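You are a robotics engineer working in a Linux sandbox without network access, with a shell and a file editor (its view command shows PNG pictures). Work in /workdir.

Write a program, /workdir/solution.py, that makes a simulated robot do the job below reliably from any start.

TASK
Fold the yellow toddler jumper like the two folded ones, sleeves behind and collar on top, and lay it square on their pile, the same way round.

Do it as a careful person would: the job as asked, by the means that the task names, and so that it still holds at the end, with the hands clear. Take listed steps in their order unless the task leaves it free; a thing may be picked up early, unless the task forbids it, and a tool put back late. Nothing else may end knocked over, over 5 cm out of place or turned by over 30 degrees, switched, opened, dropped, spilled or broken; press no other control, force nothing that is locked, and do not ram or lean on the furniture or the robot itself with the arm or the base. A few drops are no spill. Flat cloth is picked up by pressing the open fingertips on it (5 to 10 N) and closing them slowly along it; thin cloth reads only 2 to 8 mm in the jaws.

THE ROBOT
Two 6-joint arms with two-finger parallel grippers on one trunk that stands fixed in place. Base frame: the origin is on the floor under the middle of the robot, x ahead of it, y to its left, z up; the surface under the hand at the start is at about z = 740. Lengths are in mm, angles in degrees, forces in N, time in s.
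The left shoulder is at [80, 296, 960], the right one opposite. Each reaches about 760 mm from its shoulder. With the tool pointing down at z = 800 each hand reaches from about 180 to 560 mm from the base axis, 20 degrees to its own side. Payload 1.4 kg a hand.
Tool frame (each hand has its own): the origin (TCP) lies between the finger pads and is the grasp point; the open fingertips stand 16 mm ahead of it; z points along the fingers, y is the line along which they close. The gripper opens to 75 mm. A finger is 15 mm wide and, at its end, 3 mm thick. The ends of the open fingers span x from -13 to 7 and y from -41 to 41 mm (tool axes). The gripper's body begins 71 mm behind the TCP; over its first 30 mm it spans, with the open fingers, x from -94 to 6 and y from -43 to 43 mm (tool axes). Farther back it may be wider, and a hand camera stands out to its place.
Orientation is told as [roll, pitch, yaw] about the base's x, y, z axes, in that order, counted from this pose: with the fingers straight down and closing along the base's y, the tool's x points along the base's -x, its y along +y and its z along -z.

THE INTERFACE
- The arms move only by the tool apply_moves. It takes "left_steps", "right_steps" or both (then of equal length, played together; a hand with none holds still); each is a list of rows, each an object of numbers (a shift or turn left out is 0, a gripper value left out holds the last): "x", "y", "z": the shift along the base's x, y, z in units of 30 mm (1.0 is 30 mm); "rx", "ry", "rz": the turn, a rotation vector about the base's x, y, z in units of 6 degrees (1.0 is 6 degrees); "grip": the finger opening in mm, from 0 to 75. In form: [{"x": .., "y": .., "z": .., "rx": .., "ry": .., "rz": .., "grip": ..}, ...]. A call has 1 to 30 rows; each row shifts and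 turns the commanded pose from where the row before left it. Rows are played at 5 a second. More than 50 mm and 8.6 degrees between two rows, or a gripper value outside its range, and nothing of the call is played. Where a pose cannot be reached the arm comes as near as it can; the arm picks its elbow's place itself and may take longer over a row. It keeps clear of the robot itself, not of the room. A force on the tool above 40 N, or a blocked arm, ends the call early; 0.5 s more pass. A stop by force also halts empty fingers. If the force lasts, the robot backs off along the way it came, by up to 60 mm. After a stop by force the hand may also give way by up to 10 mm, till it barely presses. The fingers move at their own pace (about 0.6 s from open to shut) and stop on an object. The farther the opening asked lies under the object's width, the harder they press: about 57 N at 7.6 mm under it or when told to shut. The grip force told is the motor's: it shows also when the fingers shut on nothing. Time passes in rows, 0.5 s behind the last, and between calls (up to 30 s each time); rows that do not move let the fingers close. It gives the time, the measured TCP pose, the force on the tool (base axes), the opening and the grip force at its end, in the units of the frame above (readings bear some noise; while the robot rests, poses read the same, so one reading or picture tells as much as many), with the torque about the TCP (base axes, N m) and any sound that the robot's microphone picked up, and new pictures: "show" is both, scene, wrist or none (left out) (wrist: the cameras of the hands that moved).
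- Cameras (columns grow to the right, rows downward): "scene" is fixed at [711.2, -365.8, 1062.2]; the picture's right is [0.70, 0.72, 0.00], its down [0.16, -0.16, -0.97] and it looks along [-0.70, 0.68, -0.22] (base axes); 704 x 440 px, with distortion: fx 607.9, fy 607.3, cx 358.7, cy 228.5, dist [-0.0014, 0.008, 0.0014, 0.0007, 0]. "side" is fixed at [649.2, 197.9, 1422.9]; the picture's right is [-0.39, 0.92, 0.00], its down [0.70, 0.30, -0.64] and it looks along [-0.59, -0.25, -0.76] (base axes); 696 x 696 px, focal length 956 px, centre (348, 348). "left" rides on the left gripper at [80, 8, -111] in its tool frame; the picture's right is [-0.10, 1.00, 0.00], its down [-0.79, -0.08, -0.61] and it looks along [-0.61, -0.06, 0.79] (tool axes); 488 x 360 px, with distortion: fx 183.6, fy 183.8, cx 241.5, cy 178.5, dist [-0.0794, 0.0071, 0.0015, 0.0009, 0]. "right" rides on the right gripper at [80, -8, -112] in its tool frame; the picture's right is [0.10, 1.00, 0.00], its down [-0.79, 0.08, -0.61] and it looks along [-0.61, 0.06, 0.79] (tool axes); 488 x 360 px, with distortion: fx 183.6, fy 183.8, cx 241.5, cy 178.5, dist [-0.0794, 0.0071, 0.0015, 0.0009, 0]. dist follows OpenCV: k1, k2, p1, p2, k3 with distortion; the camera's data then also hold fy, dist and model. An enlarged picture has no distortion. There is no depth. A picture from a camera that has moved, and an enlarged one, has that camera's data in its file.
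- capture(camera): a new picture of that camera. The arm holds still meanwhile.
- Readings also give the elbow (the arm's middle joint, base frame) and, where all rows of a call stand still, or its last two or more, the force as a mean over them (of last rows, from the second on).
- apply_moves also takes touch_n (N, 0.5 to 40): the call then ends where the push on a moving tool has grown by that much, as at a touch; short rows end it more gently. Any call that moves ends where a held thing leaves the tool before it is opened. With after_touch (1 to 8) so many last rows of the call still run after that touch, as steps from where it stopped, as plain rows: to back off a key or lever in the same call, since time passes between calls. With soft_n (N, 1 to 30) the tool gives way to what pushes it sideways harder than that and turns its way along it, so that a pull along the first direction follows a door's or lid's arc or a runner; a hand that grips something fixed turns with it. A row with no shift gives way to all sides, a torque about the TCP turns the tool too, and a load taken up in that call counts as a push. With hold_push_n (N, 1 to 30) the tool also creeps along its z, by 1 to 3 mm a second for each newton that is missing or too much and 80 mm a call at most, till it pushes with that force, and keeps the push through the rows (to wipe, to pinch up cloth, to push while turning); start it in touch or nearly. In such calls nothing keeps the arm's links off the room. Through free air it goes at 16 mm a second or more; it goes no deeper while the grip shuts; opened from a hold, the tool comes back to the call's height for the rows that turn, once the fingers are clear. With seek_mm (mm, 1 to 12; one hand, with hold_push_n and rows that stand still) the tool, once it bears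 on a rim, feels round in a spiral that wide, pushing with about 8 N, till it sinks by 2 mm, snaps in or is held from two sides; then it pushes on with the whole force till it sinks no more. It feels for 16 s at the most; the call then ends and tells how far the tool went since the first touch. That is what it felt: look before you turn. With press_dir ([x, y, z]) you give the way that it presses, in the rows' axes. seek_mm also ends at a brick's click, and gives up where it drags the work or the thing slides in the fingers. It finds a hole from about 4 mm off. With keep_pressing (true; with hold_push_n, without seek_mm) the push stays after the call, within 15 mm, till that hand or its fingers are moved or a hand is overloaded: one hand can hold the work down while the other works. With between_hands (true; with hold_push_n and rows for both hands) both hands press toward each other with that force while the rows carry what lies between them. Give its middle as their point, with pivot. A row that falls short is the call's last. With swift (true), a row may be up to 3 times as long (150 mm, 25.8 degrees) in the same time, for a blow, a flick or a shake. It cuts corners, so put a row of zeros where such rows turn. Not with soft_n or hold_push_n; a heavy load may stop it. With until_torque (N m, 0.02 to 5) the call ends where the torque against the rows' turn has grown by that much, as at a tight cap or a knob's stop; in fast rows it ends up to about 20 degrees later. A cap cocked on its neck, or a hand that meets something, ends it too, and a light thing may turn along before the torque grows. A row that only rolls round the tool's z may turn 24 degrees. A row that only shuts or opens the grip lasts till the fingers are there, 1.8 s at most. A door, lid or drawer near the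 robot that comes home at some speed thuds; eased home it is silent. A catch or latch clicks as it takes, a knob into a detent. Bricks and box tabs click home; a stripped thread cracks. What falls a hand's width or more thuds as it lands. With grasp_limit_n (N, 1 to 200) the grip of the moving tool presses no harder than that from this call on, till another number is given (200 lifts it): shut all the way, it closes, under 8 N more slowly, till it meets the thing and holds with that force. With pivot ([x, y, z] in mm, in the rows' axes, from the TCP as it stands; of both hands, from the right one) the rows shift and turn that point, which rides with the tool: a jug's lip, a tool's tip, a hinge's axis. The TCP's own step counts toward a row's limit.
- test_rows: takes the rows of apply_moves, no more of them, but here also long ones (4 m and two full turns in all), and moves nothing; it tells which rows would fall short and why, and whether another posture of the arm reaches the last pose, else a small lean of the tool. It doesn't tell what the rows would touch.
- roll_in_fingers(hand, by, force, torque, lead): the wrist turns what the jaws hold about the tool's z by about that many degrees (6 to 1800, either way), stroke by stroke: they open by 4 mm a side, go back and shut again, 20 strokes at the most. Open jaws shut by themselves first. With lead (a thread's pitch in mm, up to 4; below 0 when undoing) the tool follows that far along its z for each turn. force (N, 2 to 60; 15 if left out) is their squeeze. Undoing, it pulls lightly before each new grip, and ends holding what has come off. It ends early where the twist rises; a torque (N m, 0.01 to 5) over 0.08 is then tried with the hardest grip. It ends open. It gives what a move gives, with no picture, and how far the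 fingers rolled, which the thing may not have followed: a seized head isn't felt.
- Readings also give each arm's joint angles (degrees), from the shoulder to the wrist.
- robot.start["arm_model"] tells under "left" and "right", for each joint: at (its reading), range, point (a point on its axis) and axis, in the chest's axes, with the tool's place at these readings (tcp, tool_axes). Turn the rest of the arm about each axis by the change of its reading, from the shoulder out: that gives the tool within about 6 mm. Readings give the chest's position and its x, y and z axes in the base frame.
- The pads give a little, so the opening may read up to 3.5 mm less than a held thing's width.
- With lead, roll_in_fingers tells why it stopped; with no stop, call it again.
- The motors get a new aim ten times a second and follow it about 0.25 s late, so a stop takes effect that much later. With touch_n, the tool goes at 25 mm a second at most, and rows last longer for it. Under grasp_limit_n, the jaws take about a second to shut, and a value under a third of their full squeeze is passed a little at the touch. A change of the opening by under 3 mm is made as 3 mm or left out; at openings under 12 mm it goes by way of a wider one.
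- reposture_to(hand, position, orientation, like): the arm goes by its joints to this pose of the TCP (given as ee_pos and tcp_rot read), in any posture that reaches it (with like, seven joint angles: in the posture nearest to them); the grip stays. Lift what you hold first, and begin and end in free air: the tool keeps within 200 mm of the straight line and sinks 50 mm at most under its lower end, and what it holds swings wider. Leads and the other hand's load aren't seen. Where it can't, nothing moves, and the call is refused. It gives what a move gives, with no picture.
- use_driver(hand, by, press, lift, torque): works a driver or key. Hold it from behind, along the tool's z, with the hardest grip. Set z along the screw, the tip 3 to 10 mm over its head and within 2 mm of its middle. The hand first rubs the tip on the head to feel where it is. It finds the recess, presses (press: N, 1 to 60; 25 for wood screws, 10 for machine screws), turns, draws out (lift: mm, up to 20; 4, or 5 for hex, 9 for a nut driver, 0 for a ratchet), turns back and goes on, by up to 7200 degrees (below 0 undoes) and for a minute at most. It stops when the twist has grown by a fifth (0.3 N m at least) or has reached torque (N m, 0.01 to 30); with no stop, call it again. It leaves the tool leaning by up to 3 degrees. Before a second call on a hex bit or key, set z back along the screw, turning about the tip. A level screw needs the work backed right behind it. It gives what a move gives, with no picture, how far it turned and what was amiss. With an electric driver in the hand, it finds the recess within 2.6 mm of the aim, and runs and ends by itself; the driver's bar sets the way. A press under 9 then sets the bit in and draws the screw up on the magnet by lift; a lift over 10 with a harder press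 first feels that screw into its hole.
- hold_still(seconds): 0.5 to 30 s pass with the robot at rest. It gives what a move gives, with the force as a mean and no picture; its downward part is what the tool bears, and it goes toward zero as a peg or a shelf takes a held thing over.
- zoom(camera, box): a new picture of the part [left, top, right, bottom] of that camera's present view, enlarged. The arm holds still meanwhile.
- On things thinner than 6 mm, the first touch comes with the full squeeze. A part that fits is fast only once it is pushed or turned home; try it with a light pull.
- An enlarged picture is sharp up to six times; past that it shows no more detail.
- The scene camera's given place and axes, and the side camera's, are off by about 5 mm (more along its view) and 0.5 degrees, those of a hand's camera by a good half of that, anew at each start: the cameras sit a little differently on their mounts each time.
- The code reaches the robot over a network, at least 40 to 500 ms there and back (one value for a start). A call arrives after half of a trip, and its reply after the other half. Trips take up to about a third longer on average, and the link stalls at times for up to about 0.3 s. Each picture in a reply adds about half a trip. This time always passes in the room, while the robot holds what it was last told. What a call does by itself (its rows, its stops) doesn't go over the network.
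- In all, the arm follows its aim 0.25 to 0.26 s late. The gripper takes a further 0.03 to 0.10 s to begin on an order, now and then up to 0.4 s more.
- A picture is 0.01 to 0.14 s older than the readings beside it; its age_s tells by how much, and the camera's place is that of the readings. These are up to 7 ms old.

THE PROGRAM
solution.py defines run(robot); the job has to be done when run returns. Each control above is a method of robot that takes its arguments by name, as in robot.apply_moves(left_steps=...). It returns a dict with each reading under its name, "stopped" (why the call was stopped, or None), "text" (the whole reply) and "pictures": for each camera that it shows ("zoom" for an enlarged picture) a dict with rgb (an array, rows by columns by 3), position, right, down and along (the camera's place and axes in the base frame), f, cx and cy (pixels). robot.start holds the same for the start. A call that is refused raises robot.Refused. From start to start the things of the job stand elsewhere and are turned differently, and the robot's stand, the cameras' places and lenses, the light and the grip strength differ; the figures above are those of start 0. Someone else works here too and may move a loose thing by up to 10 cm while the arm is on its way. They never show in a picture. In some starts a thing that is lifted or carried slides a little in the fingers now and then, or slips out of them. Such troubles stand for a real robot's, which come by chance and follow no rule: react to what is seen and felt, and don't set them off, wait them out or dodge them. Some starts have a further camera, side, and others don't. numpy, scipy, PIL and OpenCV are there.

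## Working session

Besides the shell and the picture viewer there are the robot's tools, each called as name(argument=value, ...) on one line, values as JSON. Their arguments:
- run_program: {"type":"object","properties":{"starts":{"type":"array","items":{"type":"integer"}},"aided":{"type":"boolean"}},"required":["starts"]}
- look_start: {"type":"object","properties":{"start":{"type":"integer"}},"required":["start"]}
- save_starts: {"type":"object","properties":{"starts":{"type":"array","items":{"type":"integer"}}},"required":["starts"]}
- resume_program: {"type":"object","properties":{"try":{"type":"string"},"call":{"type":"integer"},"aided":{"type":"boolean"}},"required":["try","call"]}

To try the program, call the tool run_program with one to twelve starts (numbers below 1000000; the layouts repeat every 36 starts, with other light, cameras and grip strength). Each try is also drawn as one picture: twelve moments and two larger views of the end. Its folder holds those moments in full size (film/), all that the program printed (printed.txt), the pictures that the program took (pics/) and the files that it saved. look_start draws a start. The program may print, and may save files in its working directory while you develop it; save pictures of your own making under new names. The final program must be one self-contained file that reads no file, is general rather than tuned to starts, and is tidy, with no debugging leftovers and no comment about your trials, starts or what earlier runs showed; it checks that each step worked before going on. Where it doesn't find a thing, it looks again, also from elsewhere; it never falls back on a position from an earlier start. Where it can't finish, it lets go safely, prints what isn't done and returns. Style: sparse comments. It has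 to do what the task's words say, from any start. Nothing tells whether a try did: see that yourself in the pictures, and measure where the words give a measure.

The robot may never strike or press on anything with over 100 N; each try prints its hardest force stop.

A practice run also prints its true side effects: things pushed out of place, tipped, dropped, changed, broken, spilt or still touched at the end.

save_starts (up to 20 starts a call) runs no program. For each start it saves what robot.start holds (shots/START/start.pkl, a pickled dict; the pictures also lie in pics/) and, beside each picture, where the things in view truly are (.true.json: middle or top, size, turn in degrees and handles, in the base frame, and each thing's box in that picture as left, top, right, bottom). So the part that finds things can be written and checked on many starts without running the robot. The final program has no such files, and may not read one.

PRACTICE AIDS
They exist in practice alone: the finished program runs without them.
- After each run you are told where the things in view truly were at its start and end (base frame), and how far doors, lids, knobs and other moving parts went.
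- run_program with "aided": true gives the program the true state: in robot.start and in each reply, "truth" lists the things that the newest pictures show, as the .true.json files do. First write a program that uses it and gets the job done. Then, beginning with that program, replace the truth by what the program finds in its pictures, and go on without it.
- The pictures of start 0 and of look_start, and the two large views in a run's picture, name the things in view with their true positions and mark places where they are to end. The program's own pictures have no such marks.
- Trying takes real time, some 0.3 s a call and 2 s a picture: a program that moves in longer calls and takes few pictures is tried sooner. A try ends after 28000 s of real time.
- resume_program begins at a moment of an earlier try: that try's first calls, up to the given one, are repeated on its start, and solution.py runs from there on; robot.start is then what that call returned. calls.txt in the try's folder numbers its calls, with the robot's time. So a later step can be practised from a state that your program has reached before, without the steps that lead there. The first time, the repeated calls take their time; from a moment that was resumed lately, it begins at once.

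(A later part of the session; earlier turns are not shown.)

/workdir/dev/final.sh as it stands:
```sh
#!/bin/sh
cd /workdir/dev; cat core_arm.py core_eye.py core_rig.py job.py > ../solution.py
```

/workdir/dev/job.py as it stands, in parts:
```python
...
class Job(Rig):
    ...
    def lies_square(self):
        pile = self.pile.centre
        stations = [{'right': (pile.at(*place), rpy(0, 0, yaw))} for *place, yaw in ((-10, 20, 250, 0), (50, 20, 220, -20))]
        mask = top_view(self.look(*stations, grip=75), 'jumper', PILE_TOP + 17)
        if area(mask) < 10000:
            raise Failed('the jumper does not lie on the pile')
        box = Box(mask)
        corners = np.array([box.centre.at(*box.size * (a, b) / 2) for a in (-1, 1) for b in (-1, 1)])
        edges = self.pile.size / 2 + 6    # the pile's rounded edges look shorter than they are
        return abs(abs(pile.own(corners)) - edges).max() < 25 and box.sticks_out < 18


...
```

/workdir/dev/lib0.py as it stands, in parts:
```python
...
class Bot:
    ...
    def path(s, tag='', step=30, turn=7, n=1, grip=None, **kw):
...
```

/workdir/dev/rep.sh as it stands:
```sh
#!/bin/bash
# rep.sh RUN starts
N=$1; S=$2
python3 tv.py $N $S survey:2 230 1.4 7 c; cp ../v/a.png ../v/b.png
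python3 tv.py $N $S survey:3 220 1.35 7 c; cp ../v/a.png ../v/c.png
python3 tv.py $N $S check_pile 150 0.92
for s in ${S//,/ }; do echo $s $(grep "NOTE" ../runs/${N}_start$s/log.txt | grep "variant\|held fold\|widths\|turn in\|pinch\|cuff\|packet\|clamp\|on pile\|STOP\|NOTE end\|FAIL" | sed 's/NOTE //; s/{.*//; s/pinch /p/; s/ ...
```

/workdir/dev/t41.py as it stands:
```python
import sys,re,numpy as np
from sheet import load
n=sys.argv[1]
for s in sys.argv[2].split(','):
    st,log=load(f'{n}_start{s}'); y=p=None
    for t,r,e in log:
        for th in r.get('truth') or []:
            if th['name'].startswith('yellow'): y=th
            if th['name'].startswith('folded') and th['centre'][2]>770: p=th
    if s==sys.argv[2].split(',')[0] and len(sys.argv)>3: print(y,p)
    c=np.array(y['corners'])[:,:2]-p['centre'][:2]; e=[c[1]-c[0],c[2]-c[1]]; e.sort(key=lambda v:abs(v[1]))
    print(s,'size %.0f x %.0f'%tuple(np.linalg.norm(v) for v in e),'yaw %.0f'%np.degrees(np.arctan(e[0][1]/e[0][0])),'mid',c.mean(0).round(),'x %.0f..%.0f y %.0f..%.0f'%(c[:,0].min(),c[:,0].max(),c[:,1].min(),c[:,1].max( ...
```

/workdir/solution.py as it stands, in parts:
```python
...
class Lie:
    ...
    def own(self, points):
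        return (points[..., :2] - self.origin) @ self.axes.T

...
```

```bash
cd /workdir/dev; S=165,166,167,168,169,170,173,174,175,177,178,179; ./rep.sh 036 $S; python3 t41.py 036 $S
```

```text
165 p0 [3.4,3.4];p0 [2.2,2.2];[[155,179,198,205,182,164,123],[162,175,195,182,174,169,132]];left [180. 205.];p0 [3.8];held fold 24 88.7 [104 99 94 90 89 89 91];right [170. 195.];p0 [1.6];held fold 22 106.5 [115 114 116 111 107 104 116];[[100,92,87,88,89,93,95],[88,88,83,82,94,88,90]];cuff right [ 17. 228. 102.];p0 [3.8];[[100,92,86,88,89,93,95],[90,88,83,82,83,88,89]];p0 [1.9,2.2];packet [536. 27.] yaw 14.2 size 174 x 187 out 10;clamp 8.5;on pile [ 390. -454.] yaw 0.7 size 173 x 189 out 10 off [-6. -2.];
166 p0 [3.6,3.2];p0 [2.6,2.6];[[157,179,194,206,188,171,160],[163,179,194,203,184,167,119]];left [180. 201.];p0 [4.0];held fold 21 96.1 [103 98 96 96 97 97 98];right [180. 200.];p0 [4.2];held fold 19 88.7 [94 93 91 90 89 89 89];[[88,83,82,86,90,97,98],[90,87,86,85,104,89,89]];cuff right [ 20. 250. 108.];p0 [3.2];[[92,83,82,86,91,97,99],[91,88,85,87,87,89,89]];p0 [2.3,2.2];packet [544. 26.] yaw 16.5 size 174 x 199 out 8;clamp 9.5;on pile [ 344. -556.] yaw -0.7 size 173 x 188 out 7 off [-6. -4.];
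167 p0 [3.6,3.4];p0 [2.2,2.0];[[165,183,201,206,184,170,130],[139,178,191,197,190,170,158]];left [180. 207.];p0 [4.0];held fold 22 90.9 [98 96 92 91 91 91 92];right [180. 194.];p0 [4.1];held fold 27 93.4 [ 96 95 94 93 95 102 124];[[92,87,83,83,96,87,87],[89,88,82,87,115,93,94]];cuff left [ 10. 262. 96.];p0 [2.2];cuff right [ 31. 238. 125.];p0 [2.5];[[94,91,87,87,84,85,87],[86,86,84,87,92,95,98]];p0 [3.2,3.4];packet [534. 12.] yaw 9.0 size 171 x 191 out 10;clamp 8.5;on pile [ 293. -554.] yaw -0.5 size 171 x 181 out 9 off [-3. 0.];
168 p0 [3.8,3.4];p0 [2.2,2.4];[[155,175,190,189,170,157,126],[158,175,193,203,186,177,164]];left [175. 195.];p0 [3.2];held fold 21 104.8 [124 114 111 106 105 104 105];right [180. 202.];p0 [3.8];held fold 18 90.9 [99 97 95 92 91 91 91];[[86,84,84,88,90,93,94],[95,91,85,85,109,90,89]];cuff right [ 20. 260. 109.];p0 [4.0];[[81,85,84,88,90,93,94],[96,92,86,87,88,91,90]];p0 [3.2,3.6];packet [551. 31.] yaw 15.6 size 180 x 193 out 9;clamp 8.4;on pile [ 346. -500.] yaw 0.8 size 177 x 192 out 7 off [-1. 6.];
169 p0 [3.6,3.6];p0 [2.1,2.1];[[153,179,197,203,185,170,121],[158,176,194,192,175,164,132]];left [180. 206.];p0 [3.6];held fold 21 92.5 [101 98 94 93 93 94 95];right [180. 197.];p0 [3.6];held fold 21 99.3 [110 105 103 101 100 98 98];[[89,85,82,85,88,90,92],[86,89,90,90,91,92,93]];p0 [3.2,3.4];packet [535. 25.] yaw 13.9 size 173 x 195 out 11;STOP clamp_fold Stopped('the fingers did not shut evenly on the fold');packet [536. 24.] yaw 14.8 size 174 x 195 out 11;clamp 8.3;on pile [ 298. -605.] yaw -1.4 size 172 x 189 out 7 off [1. 1.];
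170 p0 [2.6,3.3];p0 [2.1,2.1];[[161,180,204,210,193,179,131],[163,184,201,206,183,164,127]];left [180. 211.];p0 [3.3];held fold 19 87.4 [97 92 88 88 88 89 90];right [180. 206.];p0 [3.9];held fold 19 92.4 [100 99 97 94 92 93 94];[[102,90,86,86,98,90,90],[90,91,86,88,90,95,95]];p0 [2.9,1.9];packet [521. 21.] yaw 12.5 size 172 x 201 out 10;STOP clamp_fold Stopped('the fingers did not shut evenly on the fold');packet [522. 19.] yaw 13.3 size 172 x 199 out 9;clamp 7.6;on pile [ 396. -557.] yaw 1.2 size 170 x 191 out 10 off [ 1. -4.];
173 p0 [2.7,3.5];p0 [2.0,2.0];[[162,183,204,209,187,173,132],[151,175,192,196,173,158,122]];left [180. 211.];p0 [4.3];held fold 21 85.8 [99 92 89 87 86 86 87];right [175. 196.];p0 [4.3];held fold 23 87.8 [97 93 91 88 88 88 88];[[95,90,84,85,86,89,90],[95,91,83,83,86,85,84]];p0 [1.6,3.9];packet [532. 16.] yaw 12.8 size 173 x 186 out 9;clamp 8.6;on pile [ 345. -547.] yaw 0.2 size 171 x 183 out 10 off [-5. 3.];
174 p0 [3.6,3.4];p0 [2.5,2.1];[[155,172,191,203,185,168,152],[169,185,199,198,180,163,133]];left [180. 199.];p0 [3.2];held fold 21 91.1 [99 97 93 91 91 92 93];right [180. 203.];p0 [4.3];held fold 21 99.6 [105 103 101 100 100 100 100];[[97,92,83,86,114,93,90],[89,88,86,86,87,91,91]];cuff left [ 20. 260. 115.];p0 [3.6];[[97,90,85,87,87,89,91],[88,87,85,85,88,91,92]];p0 [3.1,2.2];packet [541. 21.] yaw 9.1 size 175 x 192 out 10;clamp 8.7;on pile [ 305. -554.] yaw -0.1 size 171 x 191 out 8 off [-2. -3.];
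175 p0 [3.4,3.5];p0 [2.2,2.2];[[156,179,199,209,189,174,119],[158,177,182,198,181,167,130]];left [180. 206.];p0 [4.1];held fold 25 87.5 [100 95 91 88 88 89 109];right [180. 193.];p0 [4.7];held fold 17 81.8 [108 108 100 88 82 81 88];[[83,82,81,84,107,87,87],[93,97,83,82,119,84,84]];cuff left [ 20. 248. 110.];p0 [3.5];cuff right [ 32. 252. 120.];p0 [3.0];[[93,88,85,86,88,90,92],[95,96,82,84,86,84,85]];p0 [1.8,2.3];packet [538. 27.] yaw 11.8 size 170 x 192 out 8;clamp 8.3;on pile [ 295. -448.] yaw 0.7 size 169 x 187 out 9 off [-4. 4.];
177 p0 [3.6,3.5];p0 [2.2,2.1];[[154,182,202,214,200,180,169],[156,171,194,183,167,157,133]];left [180. 210.];p0 [3.9];held fold 27 88.9 [101 98 93 91 89 89 128];right [170. 194.];p0 [4.0];held fold 26 91.5 [101 96 94 92 92 91 95];[[96,88,83,87,122,88,90],[98,91,89,90,89,91,91]];cuff left [ 44. 230. 133.];p0 [2.1];[[96,88,83,85,81,78,80],[98,91,89,89,89,90,92]];p0 [3.9,2.5];packet [549. 15.] yaw 8.3 size 174 x 188 out 11;STOP clamp_fold Stopped('the fingers did not shut evenly on the fold');packet [551. 12.] yaw 8.4 size 173 x 188 out 9;clamp 7.5;on pile [ 347. -558.] yaw -2.3 size 174 x 186 out 5 off [ 0. -5.];
178 p0 [3.4,4.1];p0 [2.2,2.1];[[156,177,200,209,192,176,118],[157,175,180,191,174,155,131]];left [180. 207.];p0 [4.1];held fold 15 86.4 [100 95 91 87 86 88 113];right [180. 186.];p0 [4.3];held fold 21 94.4 [103 100 98 96 95 94 95];[[98,91,83,85,110,87,88],[92,87,88,85,97,102,96]];cuff left [ 28. 242. 117.];p0 [2.2];[[98,91,86,87,88,90,91],[92,89,87,87,99,102,98]];p0 [3.6,2.9];packet [548. 19.] yaw 8.8 size 175 x 198 out 11;clamp 7.6;on pile [ 301. -558.] yaw 0.2 size 173 x 192 out 7 off [ 1. -2.];
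179 p0 [2.6,3.2];p0 [2.0,2.0];[[163,180,200,204,183,170,129],[148,176,194,196,171,154,123]];left [180. 207.];p0 [3.5];held fold 24 90.5 [103 97 93 92 91 92 93];right [180. 196.];p0 [3.5];held fold 22 87.8 [98 95 92 90 88 88 87];[[96,87,83,86,91,96,98],[100,97,92,92,91,91,91]];p0 [2.3,4.6];packet [536. 16.] yaw 14.7 size 172 x 200 out 6;clamp 8.4;on pile [ 290. -554.] yaw 0.6 size 169 x 192 out 6 off [-4. 2.];
165 size 152 x 203 yaw -8 mid [-10.   0.] x -88..71 y -105..98 top 824.0 neck [ 81. -13.]
166 size 166 x 191 yaw 0 mid [-8. -3.] x -90..76 y -103..88 top 827.0 neck [79. -7.]
167 size 164 x 185 yaw -2 mid [-6.  5.] x -90..79 y -88..97 top 823.0 neck [82. -2.]
168 size 159 x 199 yaw -2 mid [-6.  5.] x -91..80 y -92..107 top 822.0 neck [92. 13.]
169 size 157 x 183 yaw -5 mid [-1. -3.] x -85..86 y -98..87 top 823.0 neck [88.  1.]
170 size 160 x 190 yaw -1 mid [-2. -6.] x -79..84 y -104..88 top 824.0 neck [ 81. -13.]
173 size 149 x 180 yaw -3 mid [-3. -0.] x -87..81 y -95..94 top 824.0 neck [75. 10.]
174 size 156 x 193 yaw 2 mid [-4.  1.] x -84..76 y -96..97 top 824.0 neck [84. -8.]
175 size 162 x 175 yaw -2 mid [-1.  5.] x -87..86 y -84..93 top 826.0 neck [81.  0.]
177 size 162 x 196 yaw -2 mid [-5. -3.] x -83..82 y -107..95 top 832.0 neck [ 90. -13.]
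178 size 153 x 198 yaw -4 mid [0. 0.] x -80..79 y -99..99 top 824.0 neck [88. -8.]
179 size 165 x 175 yaw 5 mid [-1.  7.] x -88..84 y -92..101 top 822.0 neck [76.  7.]
```

```bash
cd /workdir/dev; python3 t41.py 035 155,156,157,158,159,160,161,162,163,164,180,186; python3 t41.py 036 165 v
```

```text
155 size 165 x 184 yaw -2 mid [-3.  6.] x -85..82 y -89..99 top 824.0 neck [85. -3.]
156 size 168 x 198 yaw -13 mid [-7.  7.] x -93..82 y -100..98 top 827.0 neck [93. -5.]
157 size 157 x 199 yaw 1 mid [-11.  -3.] x -87..71 y -106..93 top 824.0 neck [78. -9.]
158 size 167 x 188 yaw -1 mid [-4.  4.] x -86..81 y -90..98 top 820.0 neck [87.  8.]
159 size 166 x 198 yaw -4 mid [1. 2.] x -81..85 y -98..100 top 821.0 neck [95.  2.]
160 size 158 x 179 yaw 3 mid [-8.  0.] x -99..79 y -93..93 top 824.0 neck [86. 15.]
161 size 163 x 185 yaw -1 mid [-0.  0.] x -86..84 y -93..92 top 823.0 neck [91. -6.]
162 size 167 x 189 yaw -3 mid [ 0. -2.] x -80..87 y -103..94 top 822.0 neck [ 95. -12.]
163 size 160 x 196 yaw -4 mid [-4.  7.] x -85..75 y -91..105 top 827.0 neck [89.  8.]
164 size 160 x 202 yaw -7 mid [-7.  2.] x -87..74 y -102..100 top 821.0 neck [87.  3.]
180 size 166 x 181 yaw 2 mid [-2. -2.] x -86..82 y -92..89 top 824.0 neck [ 78. -14.]
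186 size 164 x 184 yaw 3 mid [5. 5.] x -79..95 y -88..103 top 828.0 neck [91.  0.]
{'name': 'yellow toddler jumper', 'centre': [378.0, -455.0, 804.0], 'corners': [[314.0, -539.0, 805.0], [465.0, -559.0, 798.0], [473.0, -356.0, 793.0], [316.0, -360.0, 805.0]], 'top_z': 824.0, 'own_corners': [[422.0, -403.0, 797.0], [383.0, -531.0, 808.0], [456.0, -512.0, 806.0], [449.0, -406.0, 797.0]], 'lies_open': 0.24, 'neck': [483.0, -467.0, 797.0]} {'name': 'folded toddler jumper', 'centre': [402.0, -454.0, 778.0], 'size': [184.0, 183.0, 26.0], 'yaw': -89.0, 'tilt': 0, 'foot_top_z': [766.0, 791.0]}
165 size 152 x 203 yaw -8 mid [-10.   0.] x -88..71 y -105..98 top 824.0 neck [ 81. -13.]
```

View /workdir/v/a.png

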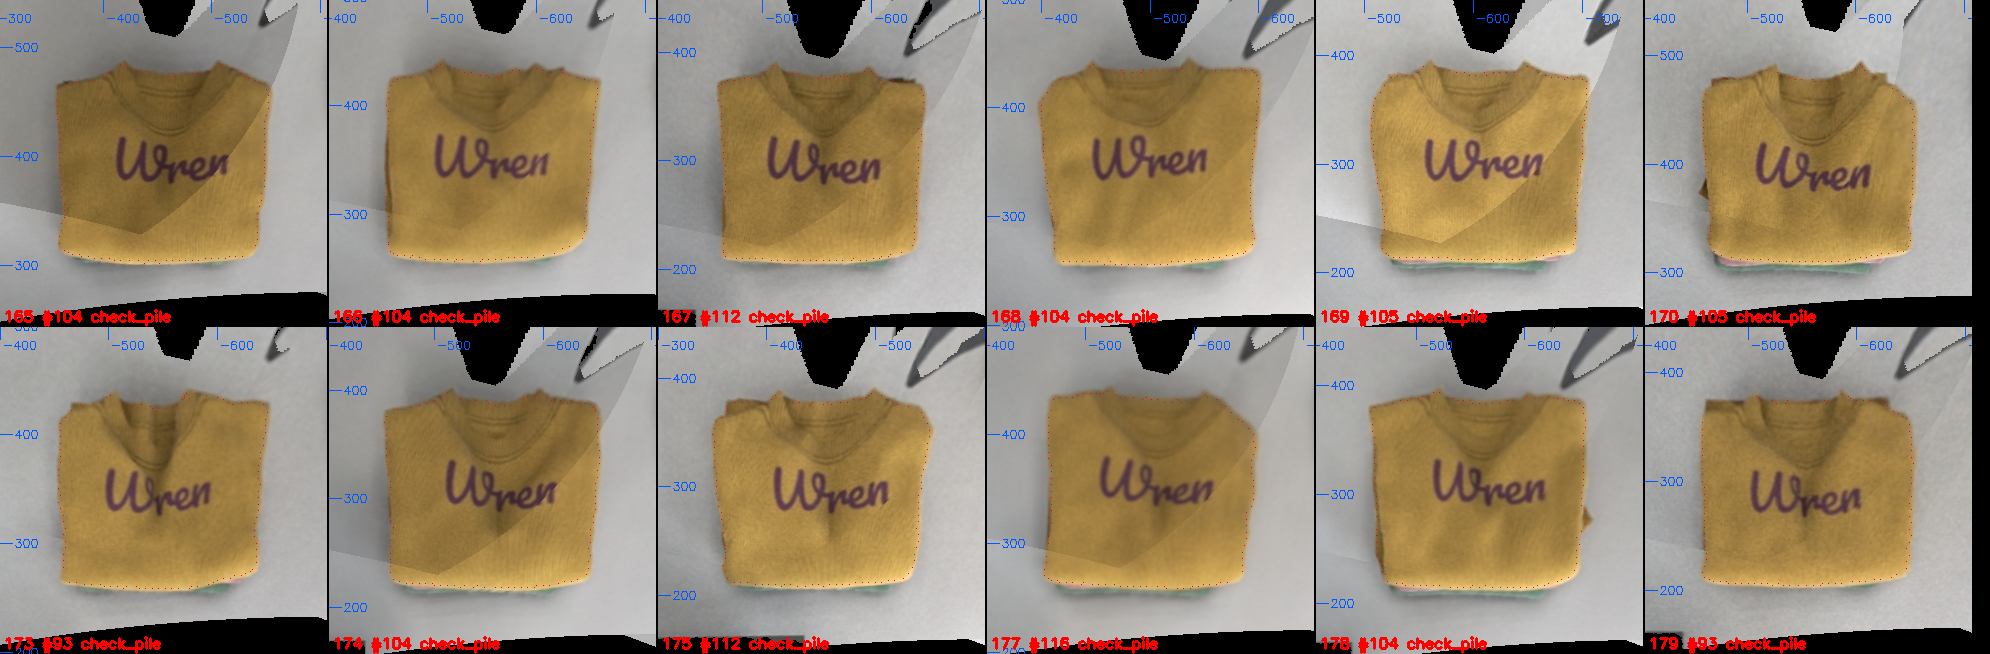

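```bash
cd /workdir; ls runs/036_start177 runs/036_start177/film | head -50; python3 -c "
from PIL import Image
im=Image.open('runs/036_start177/film.png'); print(im.size)"
```

```text
runs/036_start177:
calls.txt
film
film.png
log.pkl
log.txt
pics
printed.txt
solution.py

runs/036_start177/film:
00_0s.png
01_18s.png
02_36s.png
03_52s.png
04_73s.png
05_90s.png
06_116s.png
07_140s.png
08_165s.png
09_196s.png
10_235s.png
11_269s.png
(1280, 1000)
```

View /workdir/runs/036_start177/film.png

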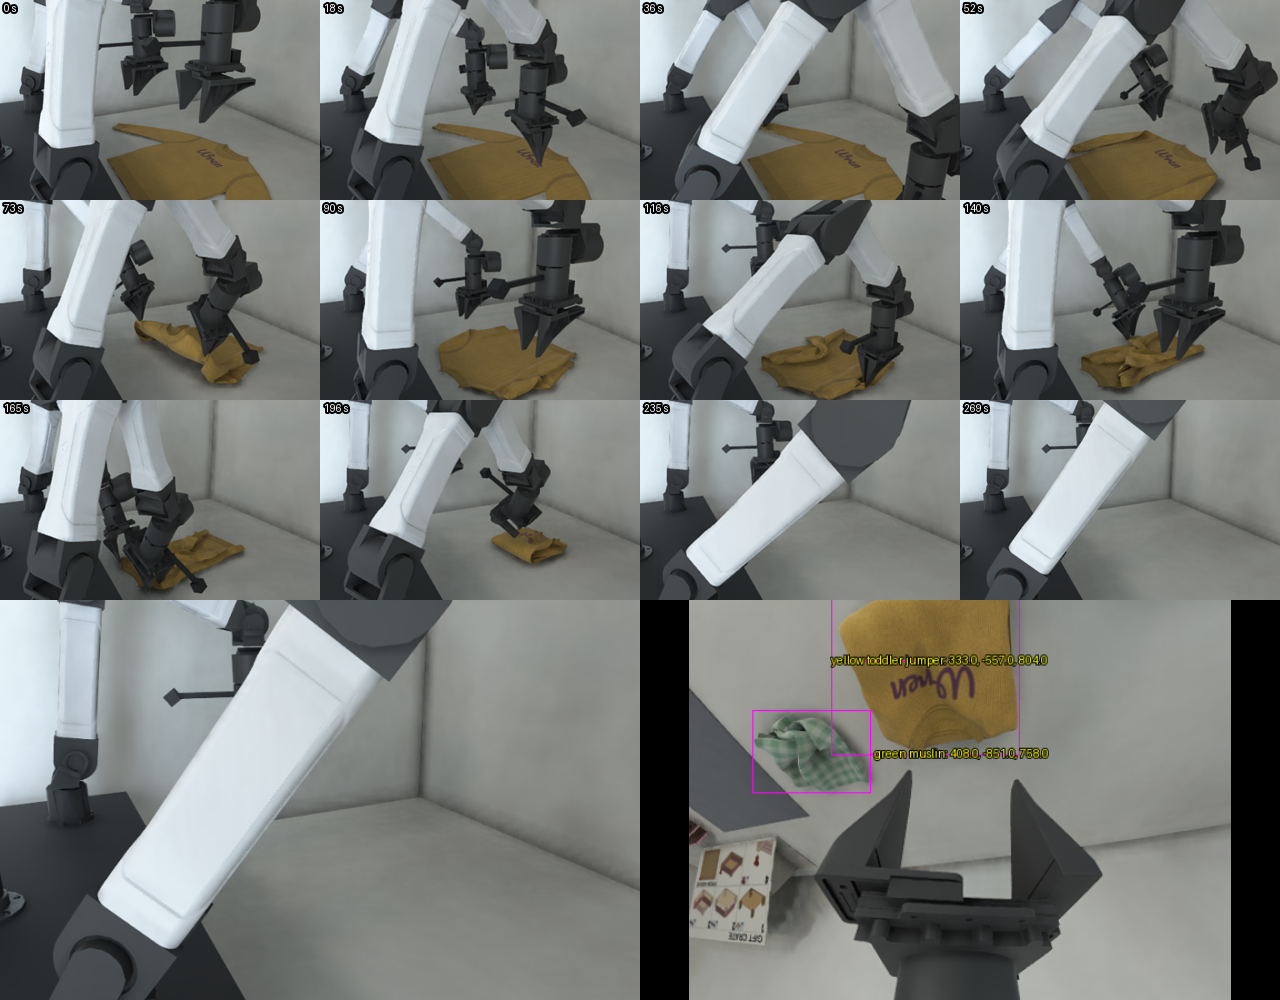

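```bash
cd /workdir/dev; cp job.py job_036.py; python3 - <<'E'
s=open('job.py').read()
old="""        return abs(abs(pile.own(corners)) - edges).max() < 25 and box.sticks_out < 18
"""
new="""        off = abs(abs(pile.own(corners)) - edges).max()
        print(f'The fold measures {box.size[0]:.0f} x {box.size[1]:.0f} mm, and its edges lie within {off:.0f} mm of those of the pile.')
        return off < 25 and box.sticks_out < 18
"""
assert old in s
open('job.py','w').write(s.replace(old,new))
s=open('core_arm.py').read()
if not s.startswith('"""'):
    s='''"""Folds the yellow jumper like those on the pile and lays it on them.

The sleeves are turned in, the jumper is turned onto its face, its sides are folded onto its back and its
upper half is laid over the lower one. The hand cameras map it after each step. Lengths are in mm.
"""
'''+s
open('core_arm.py','w').write(s)
E
./final.sh; timeout 500 python3 fake.py 0 2>&1 | tail -5; python3 -m pyflakes ../solution.py 2>&1 | head; awk 'length>140' ../solution.py | wc -l; grep -n "open(\|pickle\|truth\|import" ../solution.py; head -c 600 ../runs/036_start177/calls.txt; ls ../runs/036_start177/pics | tail -6
```

```text
start 0
Gave up: turning the sleeves in did not work. Not done: turning the sleeves in; turning the jumper over; folding the sides back; folding it in half; finding the pile; picking it up; carrying it to the pile; laying it square on the pile
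  time 174 calls 79
python3.13: No module named pyflakes
0
6:from contextlib import suppress
8:import numpy as np
9:import cv2
10:from scipy import ndimage
11:from scipy.optimize import least_squares
12:from scipy.spatial import cKDTree
13:from scipy.spatial.transform import Rotation
1 1.6 s apply_moves
2 3.7 s apply_moves
3 6.0 s apply_moves
4 9.1 s apply_moves
5 11.5 s apply_moves
6 15.0 s apply_moves
7 17.7 s apply_moves
8 20.6 s apply_moves
9 24.7 s apply_moves
10 30.2 s apply_moves
11 31.1 s apply_moves
12 33.4 s apply_moves
13 35.8 s apply_moves
14 37.2 s apply_moves
15 40.2 s apply_moves
16 41.5 s apply_moves
17 43.1 s apply_moves
18 44.8 s apply_moves
19 47.0 s apply_moves
20 49.3 s apply_moves
21 52.1 s apply_moves
22 53.0 s apply_moves
23 55.5 s apply_moves
24 57.9 s apply_moves
25 59.3 s apply_moves
26 63.9 s apply_moves
27 67.5 s apply_moves
28 73.3 s apply_mov135_right.json
135_right.png
157_right.json
157_right.png
159_right.json
159_right.png
```

```bash
cd /workdir/dev; cat fake.py
```

```text
import sys, pickle, os, json, glob, numpy as np, cv2
os.chdir('/tmp')
src=open(os.environ.get('SRC','/workdir/solution.py')).read()
PILES={2:(352,-454),4:(352,-554),7:(352,-454),12:(402,-454),30:(302,-554),33:(352,-554)}
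class Fake:
    fake=True
    class Refused(Exception): pass
    def __init__(s,i,g):
        s.g=g; st=s.start=pickle.load(open(f'/workdir/shots/{i}/start.pkl','rb')); s.path=['']
        s.pile=PILES.get(i)
        for f in glob.glob(f'/workdir/shots/{i}/pics/*.true.json'):
            for t in json.load(open(f))['things']:
                if 'neck' in t: neck=t['neck']
                elif t['name'].startswith('folded') and t['centre'][2]>770: s.pile=t['centre'][:2]
        s.lie=g['Lie'](neck[0]+5,neck[1],180); s.half=g['OUTLINE']; s.z=742
        s.arms={h:g['Arm'](st['arm_model'][h],np.array(st['chest position'])) for h in g['SIDE']}
        s.p={h:np.array(st[h+'_ee_pos'],float) for h in s.arms}; s.R={h:g['rpy'](*st[h+'_tcp_rot']) for h in s.arms}; s.w={h:75 for h in s.arms}
        s.mount={}
        for h in s.arms:
            pic=st['pictures'][h]; s.mount[h]=(s.R[h].T@(pic['position']-s.p[h]),s.R[h].T@np.c_[pic['right'],pic['down'],pic['along']])
        s.t=0; s.n=0
    def render(s,h):
        pic=dict(s.start['pictures'][h]); c=s.p[h]+s.R[h]@s.mount[h][0]; A=s.R[h]@s.mount[h][1]
        pic.update(position=c,right=A[:,0],down=A[:,1],along=A[:,2])
        K=np.array([[pic['f'],0,pic['cx']],[0,pic['fy'],pic['cy']],[0,0,1]])
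        if not hasattr(s,'rays'+h):
            uv=np.stack(np.meshgrid(np.arange(488.),np.arange(360.)),-1).reshape(-1,1,2)
            u=cv2.undistortPointsIter(uv,K,pic['dist'],None,None,(3,30,1e-6))[:,0]; setattr(s,'rays'+h,np.c_[u,np.ones(len(u))].reshape(360,488,3))
        d=getattr(s,'rays'+h)@A.T; img=np.full((360,488,3),130,np.uint8)
        def paint(poly,z,col):
            m=np.zeros((2000,1000),np.uint8); cv2.fillPoly(m,[np.round(poly+(0,1000)).astype(np.int32)],1)
            P=c+d*((z-c[2])/np.minimum(d[...,2:],-1e-3))
            img[cv2.remap(m,P[...,0].astype(np.float32),(P[...,1]+1000).astype(np.float32),cv2.INTER_NEAREST)>0]=col
        paint(np.array(s.pile)+np.array([(-85,-85),(85,-85),(85,85),(-85,85)]),782,(115,86,88))
        own=np.vstack([s.half,s.half[::-1]*(1,-1)]); paint(s.lie.origin+own@s.lie.axes,s.z,(91,73,35))
        pic['rgb']=img; return pic
    def apply_moves(s,show=None,**k):
        g=s.g; out=dict(s.start,stopped=None,text='',pictures={}); s.n+=1
        mv=os.environ.get('MOVE','').split(',')
        if mv[0] and mv[0] in s.path and not hasattr(s,'moved'):
            s.moved=1; d=np.array([float(mv[2]),float(mv[3])])
            if mv[1]=='pile': s.pile=tuple(np.array(s.pile)+d)
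            else: s.lie=g['Lie'](*(s.lie.origin+d),s.lie.heading+float(mv[4]))
        n=max(len(k.get(h+'_steps') or []) for h in s.arms); track={}
        for h in s.arms:
            rows=k.get(h+'_steps') or []
            assert len(rows)<=30
            track[h]=[] if rows else [s.shape(h)]*n
            for r in rows:
                dp=np.array([r.get(a,0) for a in 'xyz'])*30; dr=np.array([r.get(a,0) for a in ('rx','ry','rz')])*6
                assert np.linalg.norm(dp)<=50 and np.linalg.norm(dr)<=8.6
                s.p[h]=s.p[h]+dp; s.R[h]=g['expm'](np.radians(dr))@s.R[h]
                q=s.arms[h].inverse(s.p[h]+s.R[h]@g['TIP'],s.R[h])
                if q is None or (q<s.arms[h].limits[:,0]).any() or (q>s.arms[h].limits[:,1]).any(): print('  unreachable',s.path,h,s.p[h].round())
                cam=s.p[h]+s.R[h]@s.mount[h][0]
                if cam[2]<775+min(0,(s.p[h]+s.R[h]@g['TIP'])[2]-742) or (cam[2]<865 and cam[0]<200 and abs(cam[1])<400): print('  camera low',s.path,h,cam.round())
                track[h].append(s.shape(h))
                if 'grip' in r:
                    if s.w[h]==0 and r['grip']>0 and s.p[h][2]<850: s.released(h)
                    s.w[h]=r['grip']
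            q=s.arms[h].inverse(s.p[h]+s.R[h]@g['TIP'],s.R[h])
            out[h+'_ee_pos']=s.p[h]+(0,0,max(0,740-min((s.p[h]+s.R[h]@(g['TIP']+(0,e*s.w[h]/2,0)))[2] for e in (-1,1)))); out[h+'_tcp_rot']=g['Rotation'].from_matrix(s.R[h]@np.diag([-1.,1,-1])).as_euler('xyz',degrees=True).round(3).tolist()
            if q is not None: out[h+'_joint angles']=np.insert(np.degrees(q),2,0)
            out[h+'_grip_width']=max(s.w[h],4)
            if show and rows: out['pictures'][h]=s.render(h)
        gap=min(np.min(np.linalg.norm(a[:,None,:3]-b[None,:,:3],axis=2)-a[:,None,3]-b[None,:,3]) for a,b in zip(track['left'],track['right']))
        if gap<75: print('  hands close %.0f'%gap,s.path,s.p['left'].round(),s.p['right'].round())
        s.t+=0.2*max(len(k.get(h+'_steps') or []) for h in s.arms)+0.8; out['clock']=round(s.t,1)
        s.last=out; return out
    def shape(s,h):
        g=s.g; p,R=s.p[h],s.R[h]
        own=[(0,0,0,12),(-15,0,-35,25)]+[(x,y,-86,17) for x in (-78,-45,-10) for y in (-28,0,28)]+[(0,0,-125,35),(0,0,-165,38),(80,0,-111,24),(40,0,-125,12)]
        out=[np.r_[p+R@np.array(o[:3]),o[3]] for o in own]
        q=s.arms[h].inverse(p+R@g['TIP'],R)
        if q is not None:
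            pts=s.arms[h].forward(q)[2]; w=p+R@g['TIP']+R@s.arms[h].wrist
            for a,b in ((pts[1],pts[2]),(pts[2],pts[3]),(pts[3],w)): out+=[np.r_[a+(b-a)*t,38] for t in np.linspace(0,1,7)]
        return np.array(out)
    def released(s,h):
        g=s.g; O=g['OUTLINE']; p=s.p[h]+s.R[h]@g['TIP']; rect=lambda a:np.array([(0,0),(0,92),(a,92),(a,0)],float)
        if 'turn_over' in s.path and h=='right':
            s.lie=g['WORK']; s.half=np.vstack([O[:6],[(80,170),(178,210),(330,150),(330,134)],O[20:]])
        if 'sleeves_in' in s.path and h=='right': s.half=np.vstack([O[:5],[(35,135),(190,198),(200,160),(248,152)],O[19:]])
        if 'turn_in' in s.path and h=='right': s.half=np.vstack([O[:4],[(25,92),(360,92),(360,0)]]); s.z=750
        if 'fold_in_half' in s.path and h=='right': s.lie=g['Lie'](*s.lie.at(200,0)[:2],s.lie.heading); s.half=rect(190); s.z=758
        if ('lay_on_pile' in s.path or 'carry' in s.path): s.lie=g['Lie'](s.pile[0]-90,s.pile[1],0); s.z=808
    def capture(s,**k): return dict(s.last,pictures={})
    def hold_still(s,**k): return dict(s.last,pictures={})
    def test_rows(s,**k): return dict(text='')
for i in map(int,sys.argv[1:]):
    g={}; exec(src,g); f=Fake(i,g); print('start',i); g['run'](f); print('  time',round(f.t),'calls',f.n)
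    if os.environ.get('V'): os.system('grep NOTE log.txt')
```

```bash
cd /workdir/dev; python3 - <<'E'
s=open('fake.py').read()
s=s.replace("""        g=s.g; out=dict(s.start,stopped=None,text='',pictures={}); s.n+=1
""","""        g=s.g; out=dict(s.start,stopped=None,text='',pictures={}); s.n+=1
        if 'Proxy' not in g:
            f=sys._getframe(); s.path=[]
            while f: s.path.append(f.f_code.co_name); f=f.f_back
""")
open('fake.py','w').write(s)
E
timeout 560 python3 fake.py 0 2>&1 | tail -5
```

```text
start 0
The fold measures 190 x 184 mm, and its edges lie within 8 mm of those of the pile.
The jumper lies folded on the pile.
  time 230 calls 94
```

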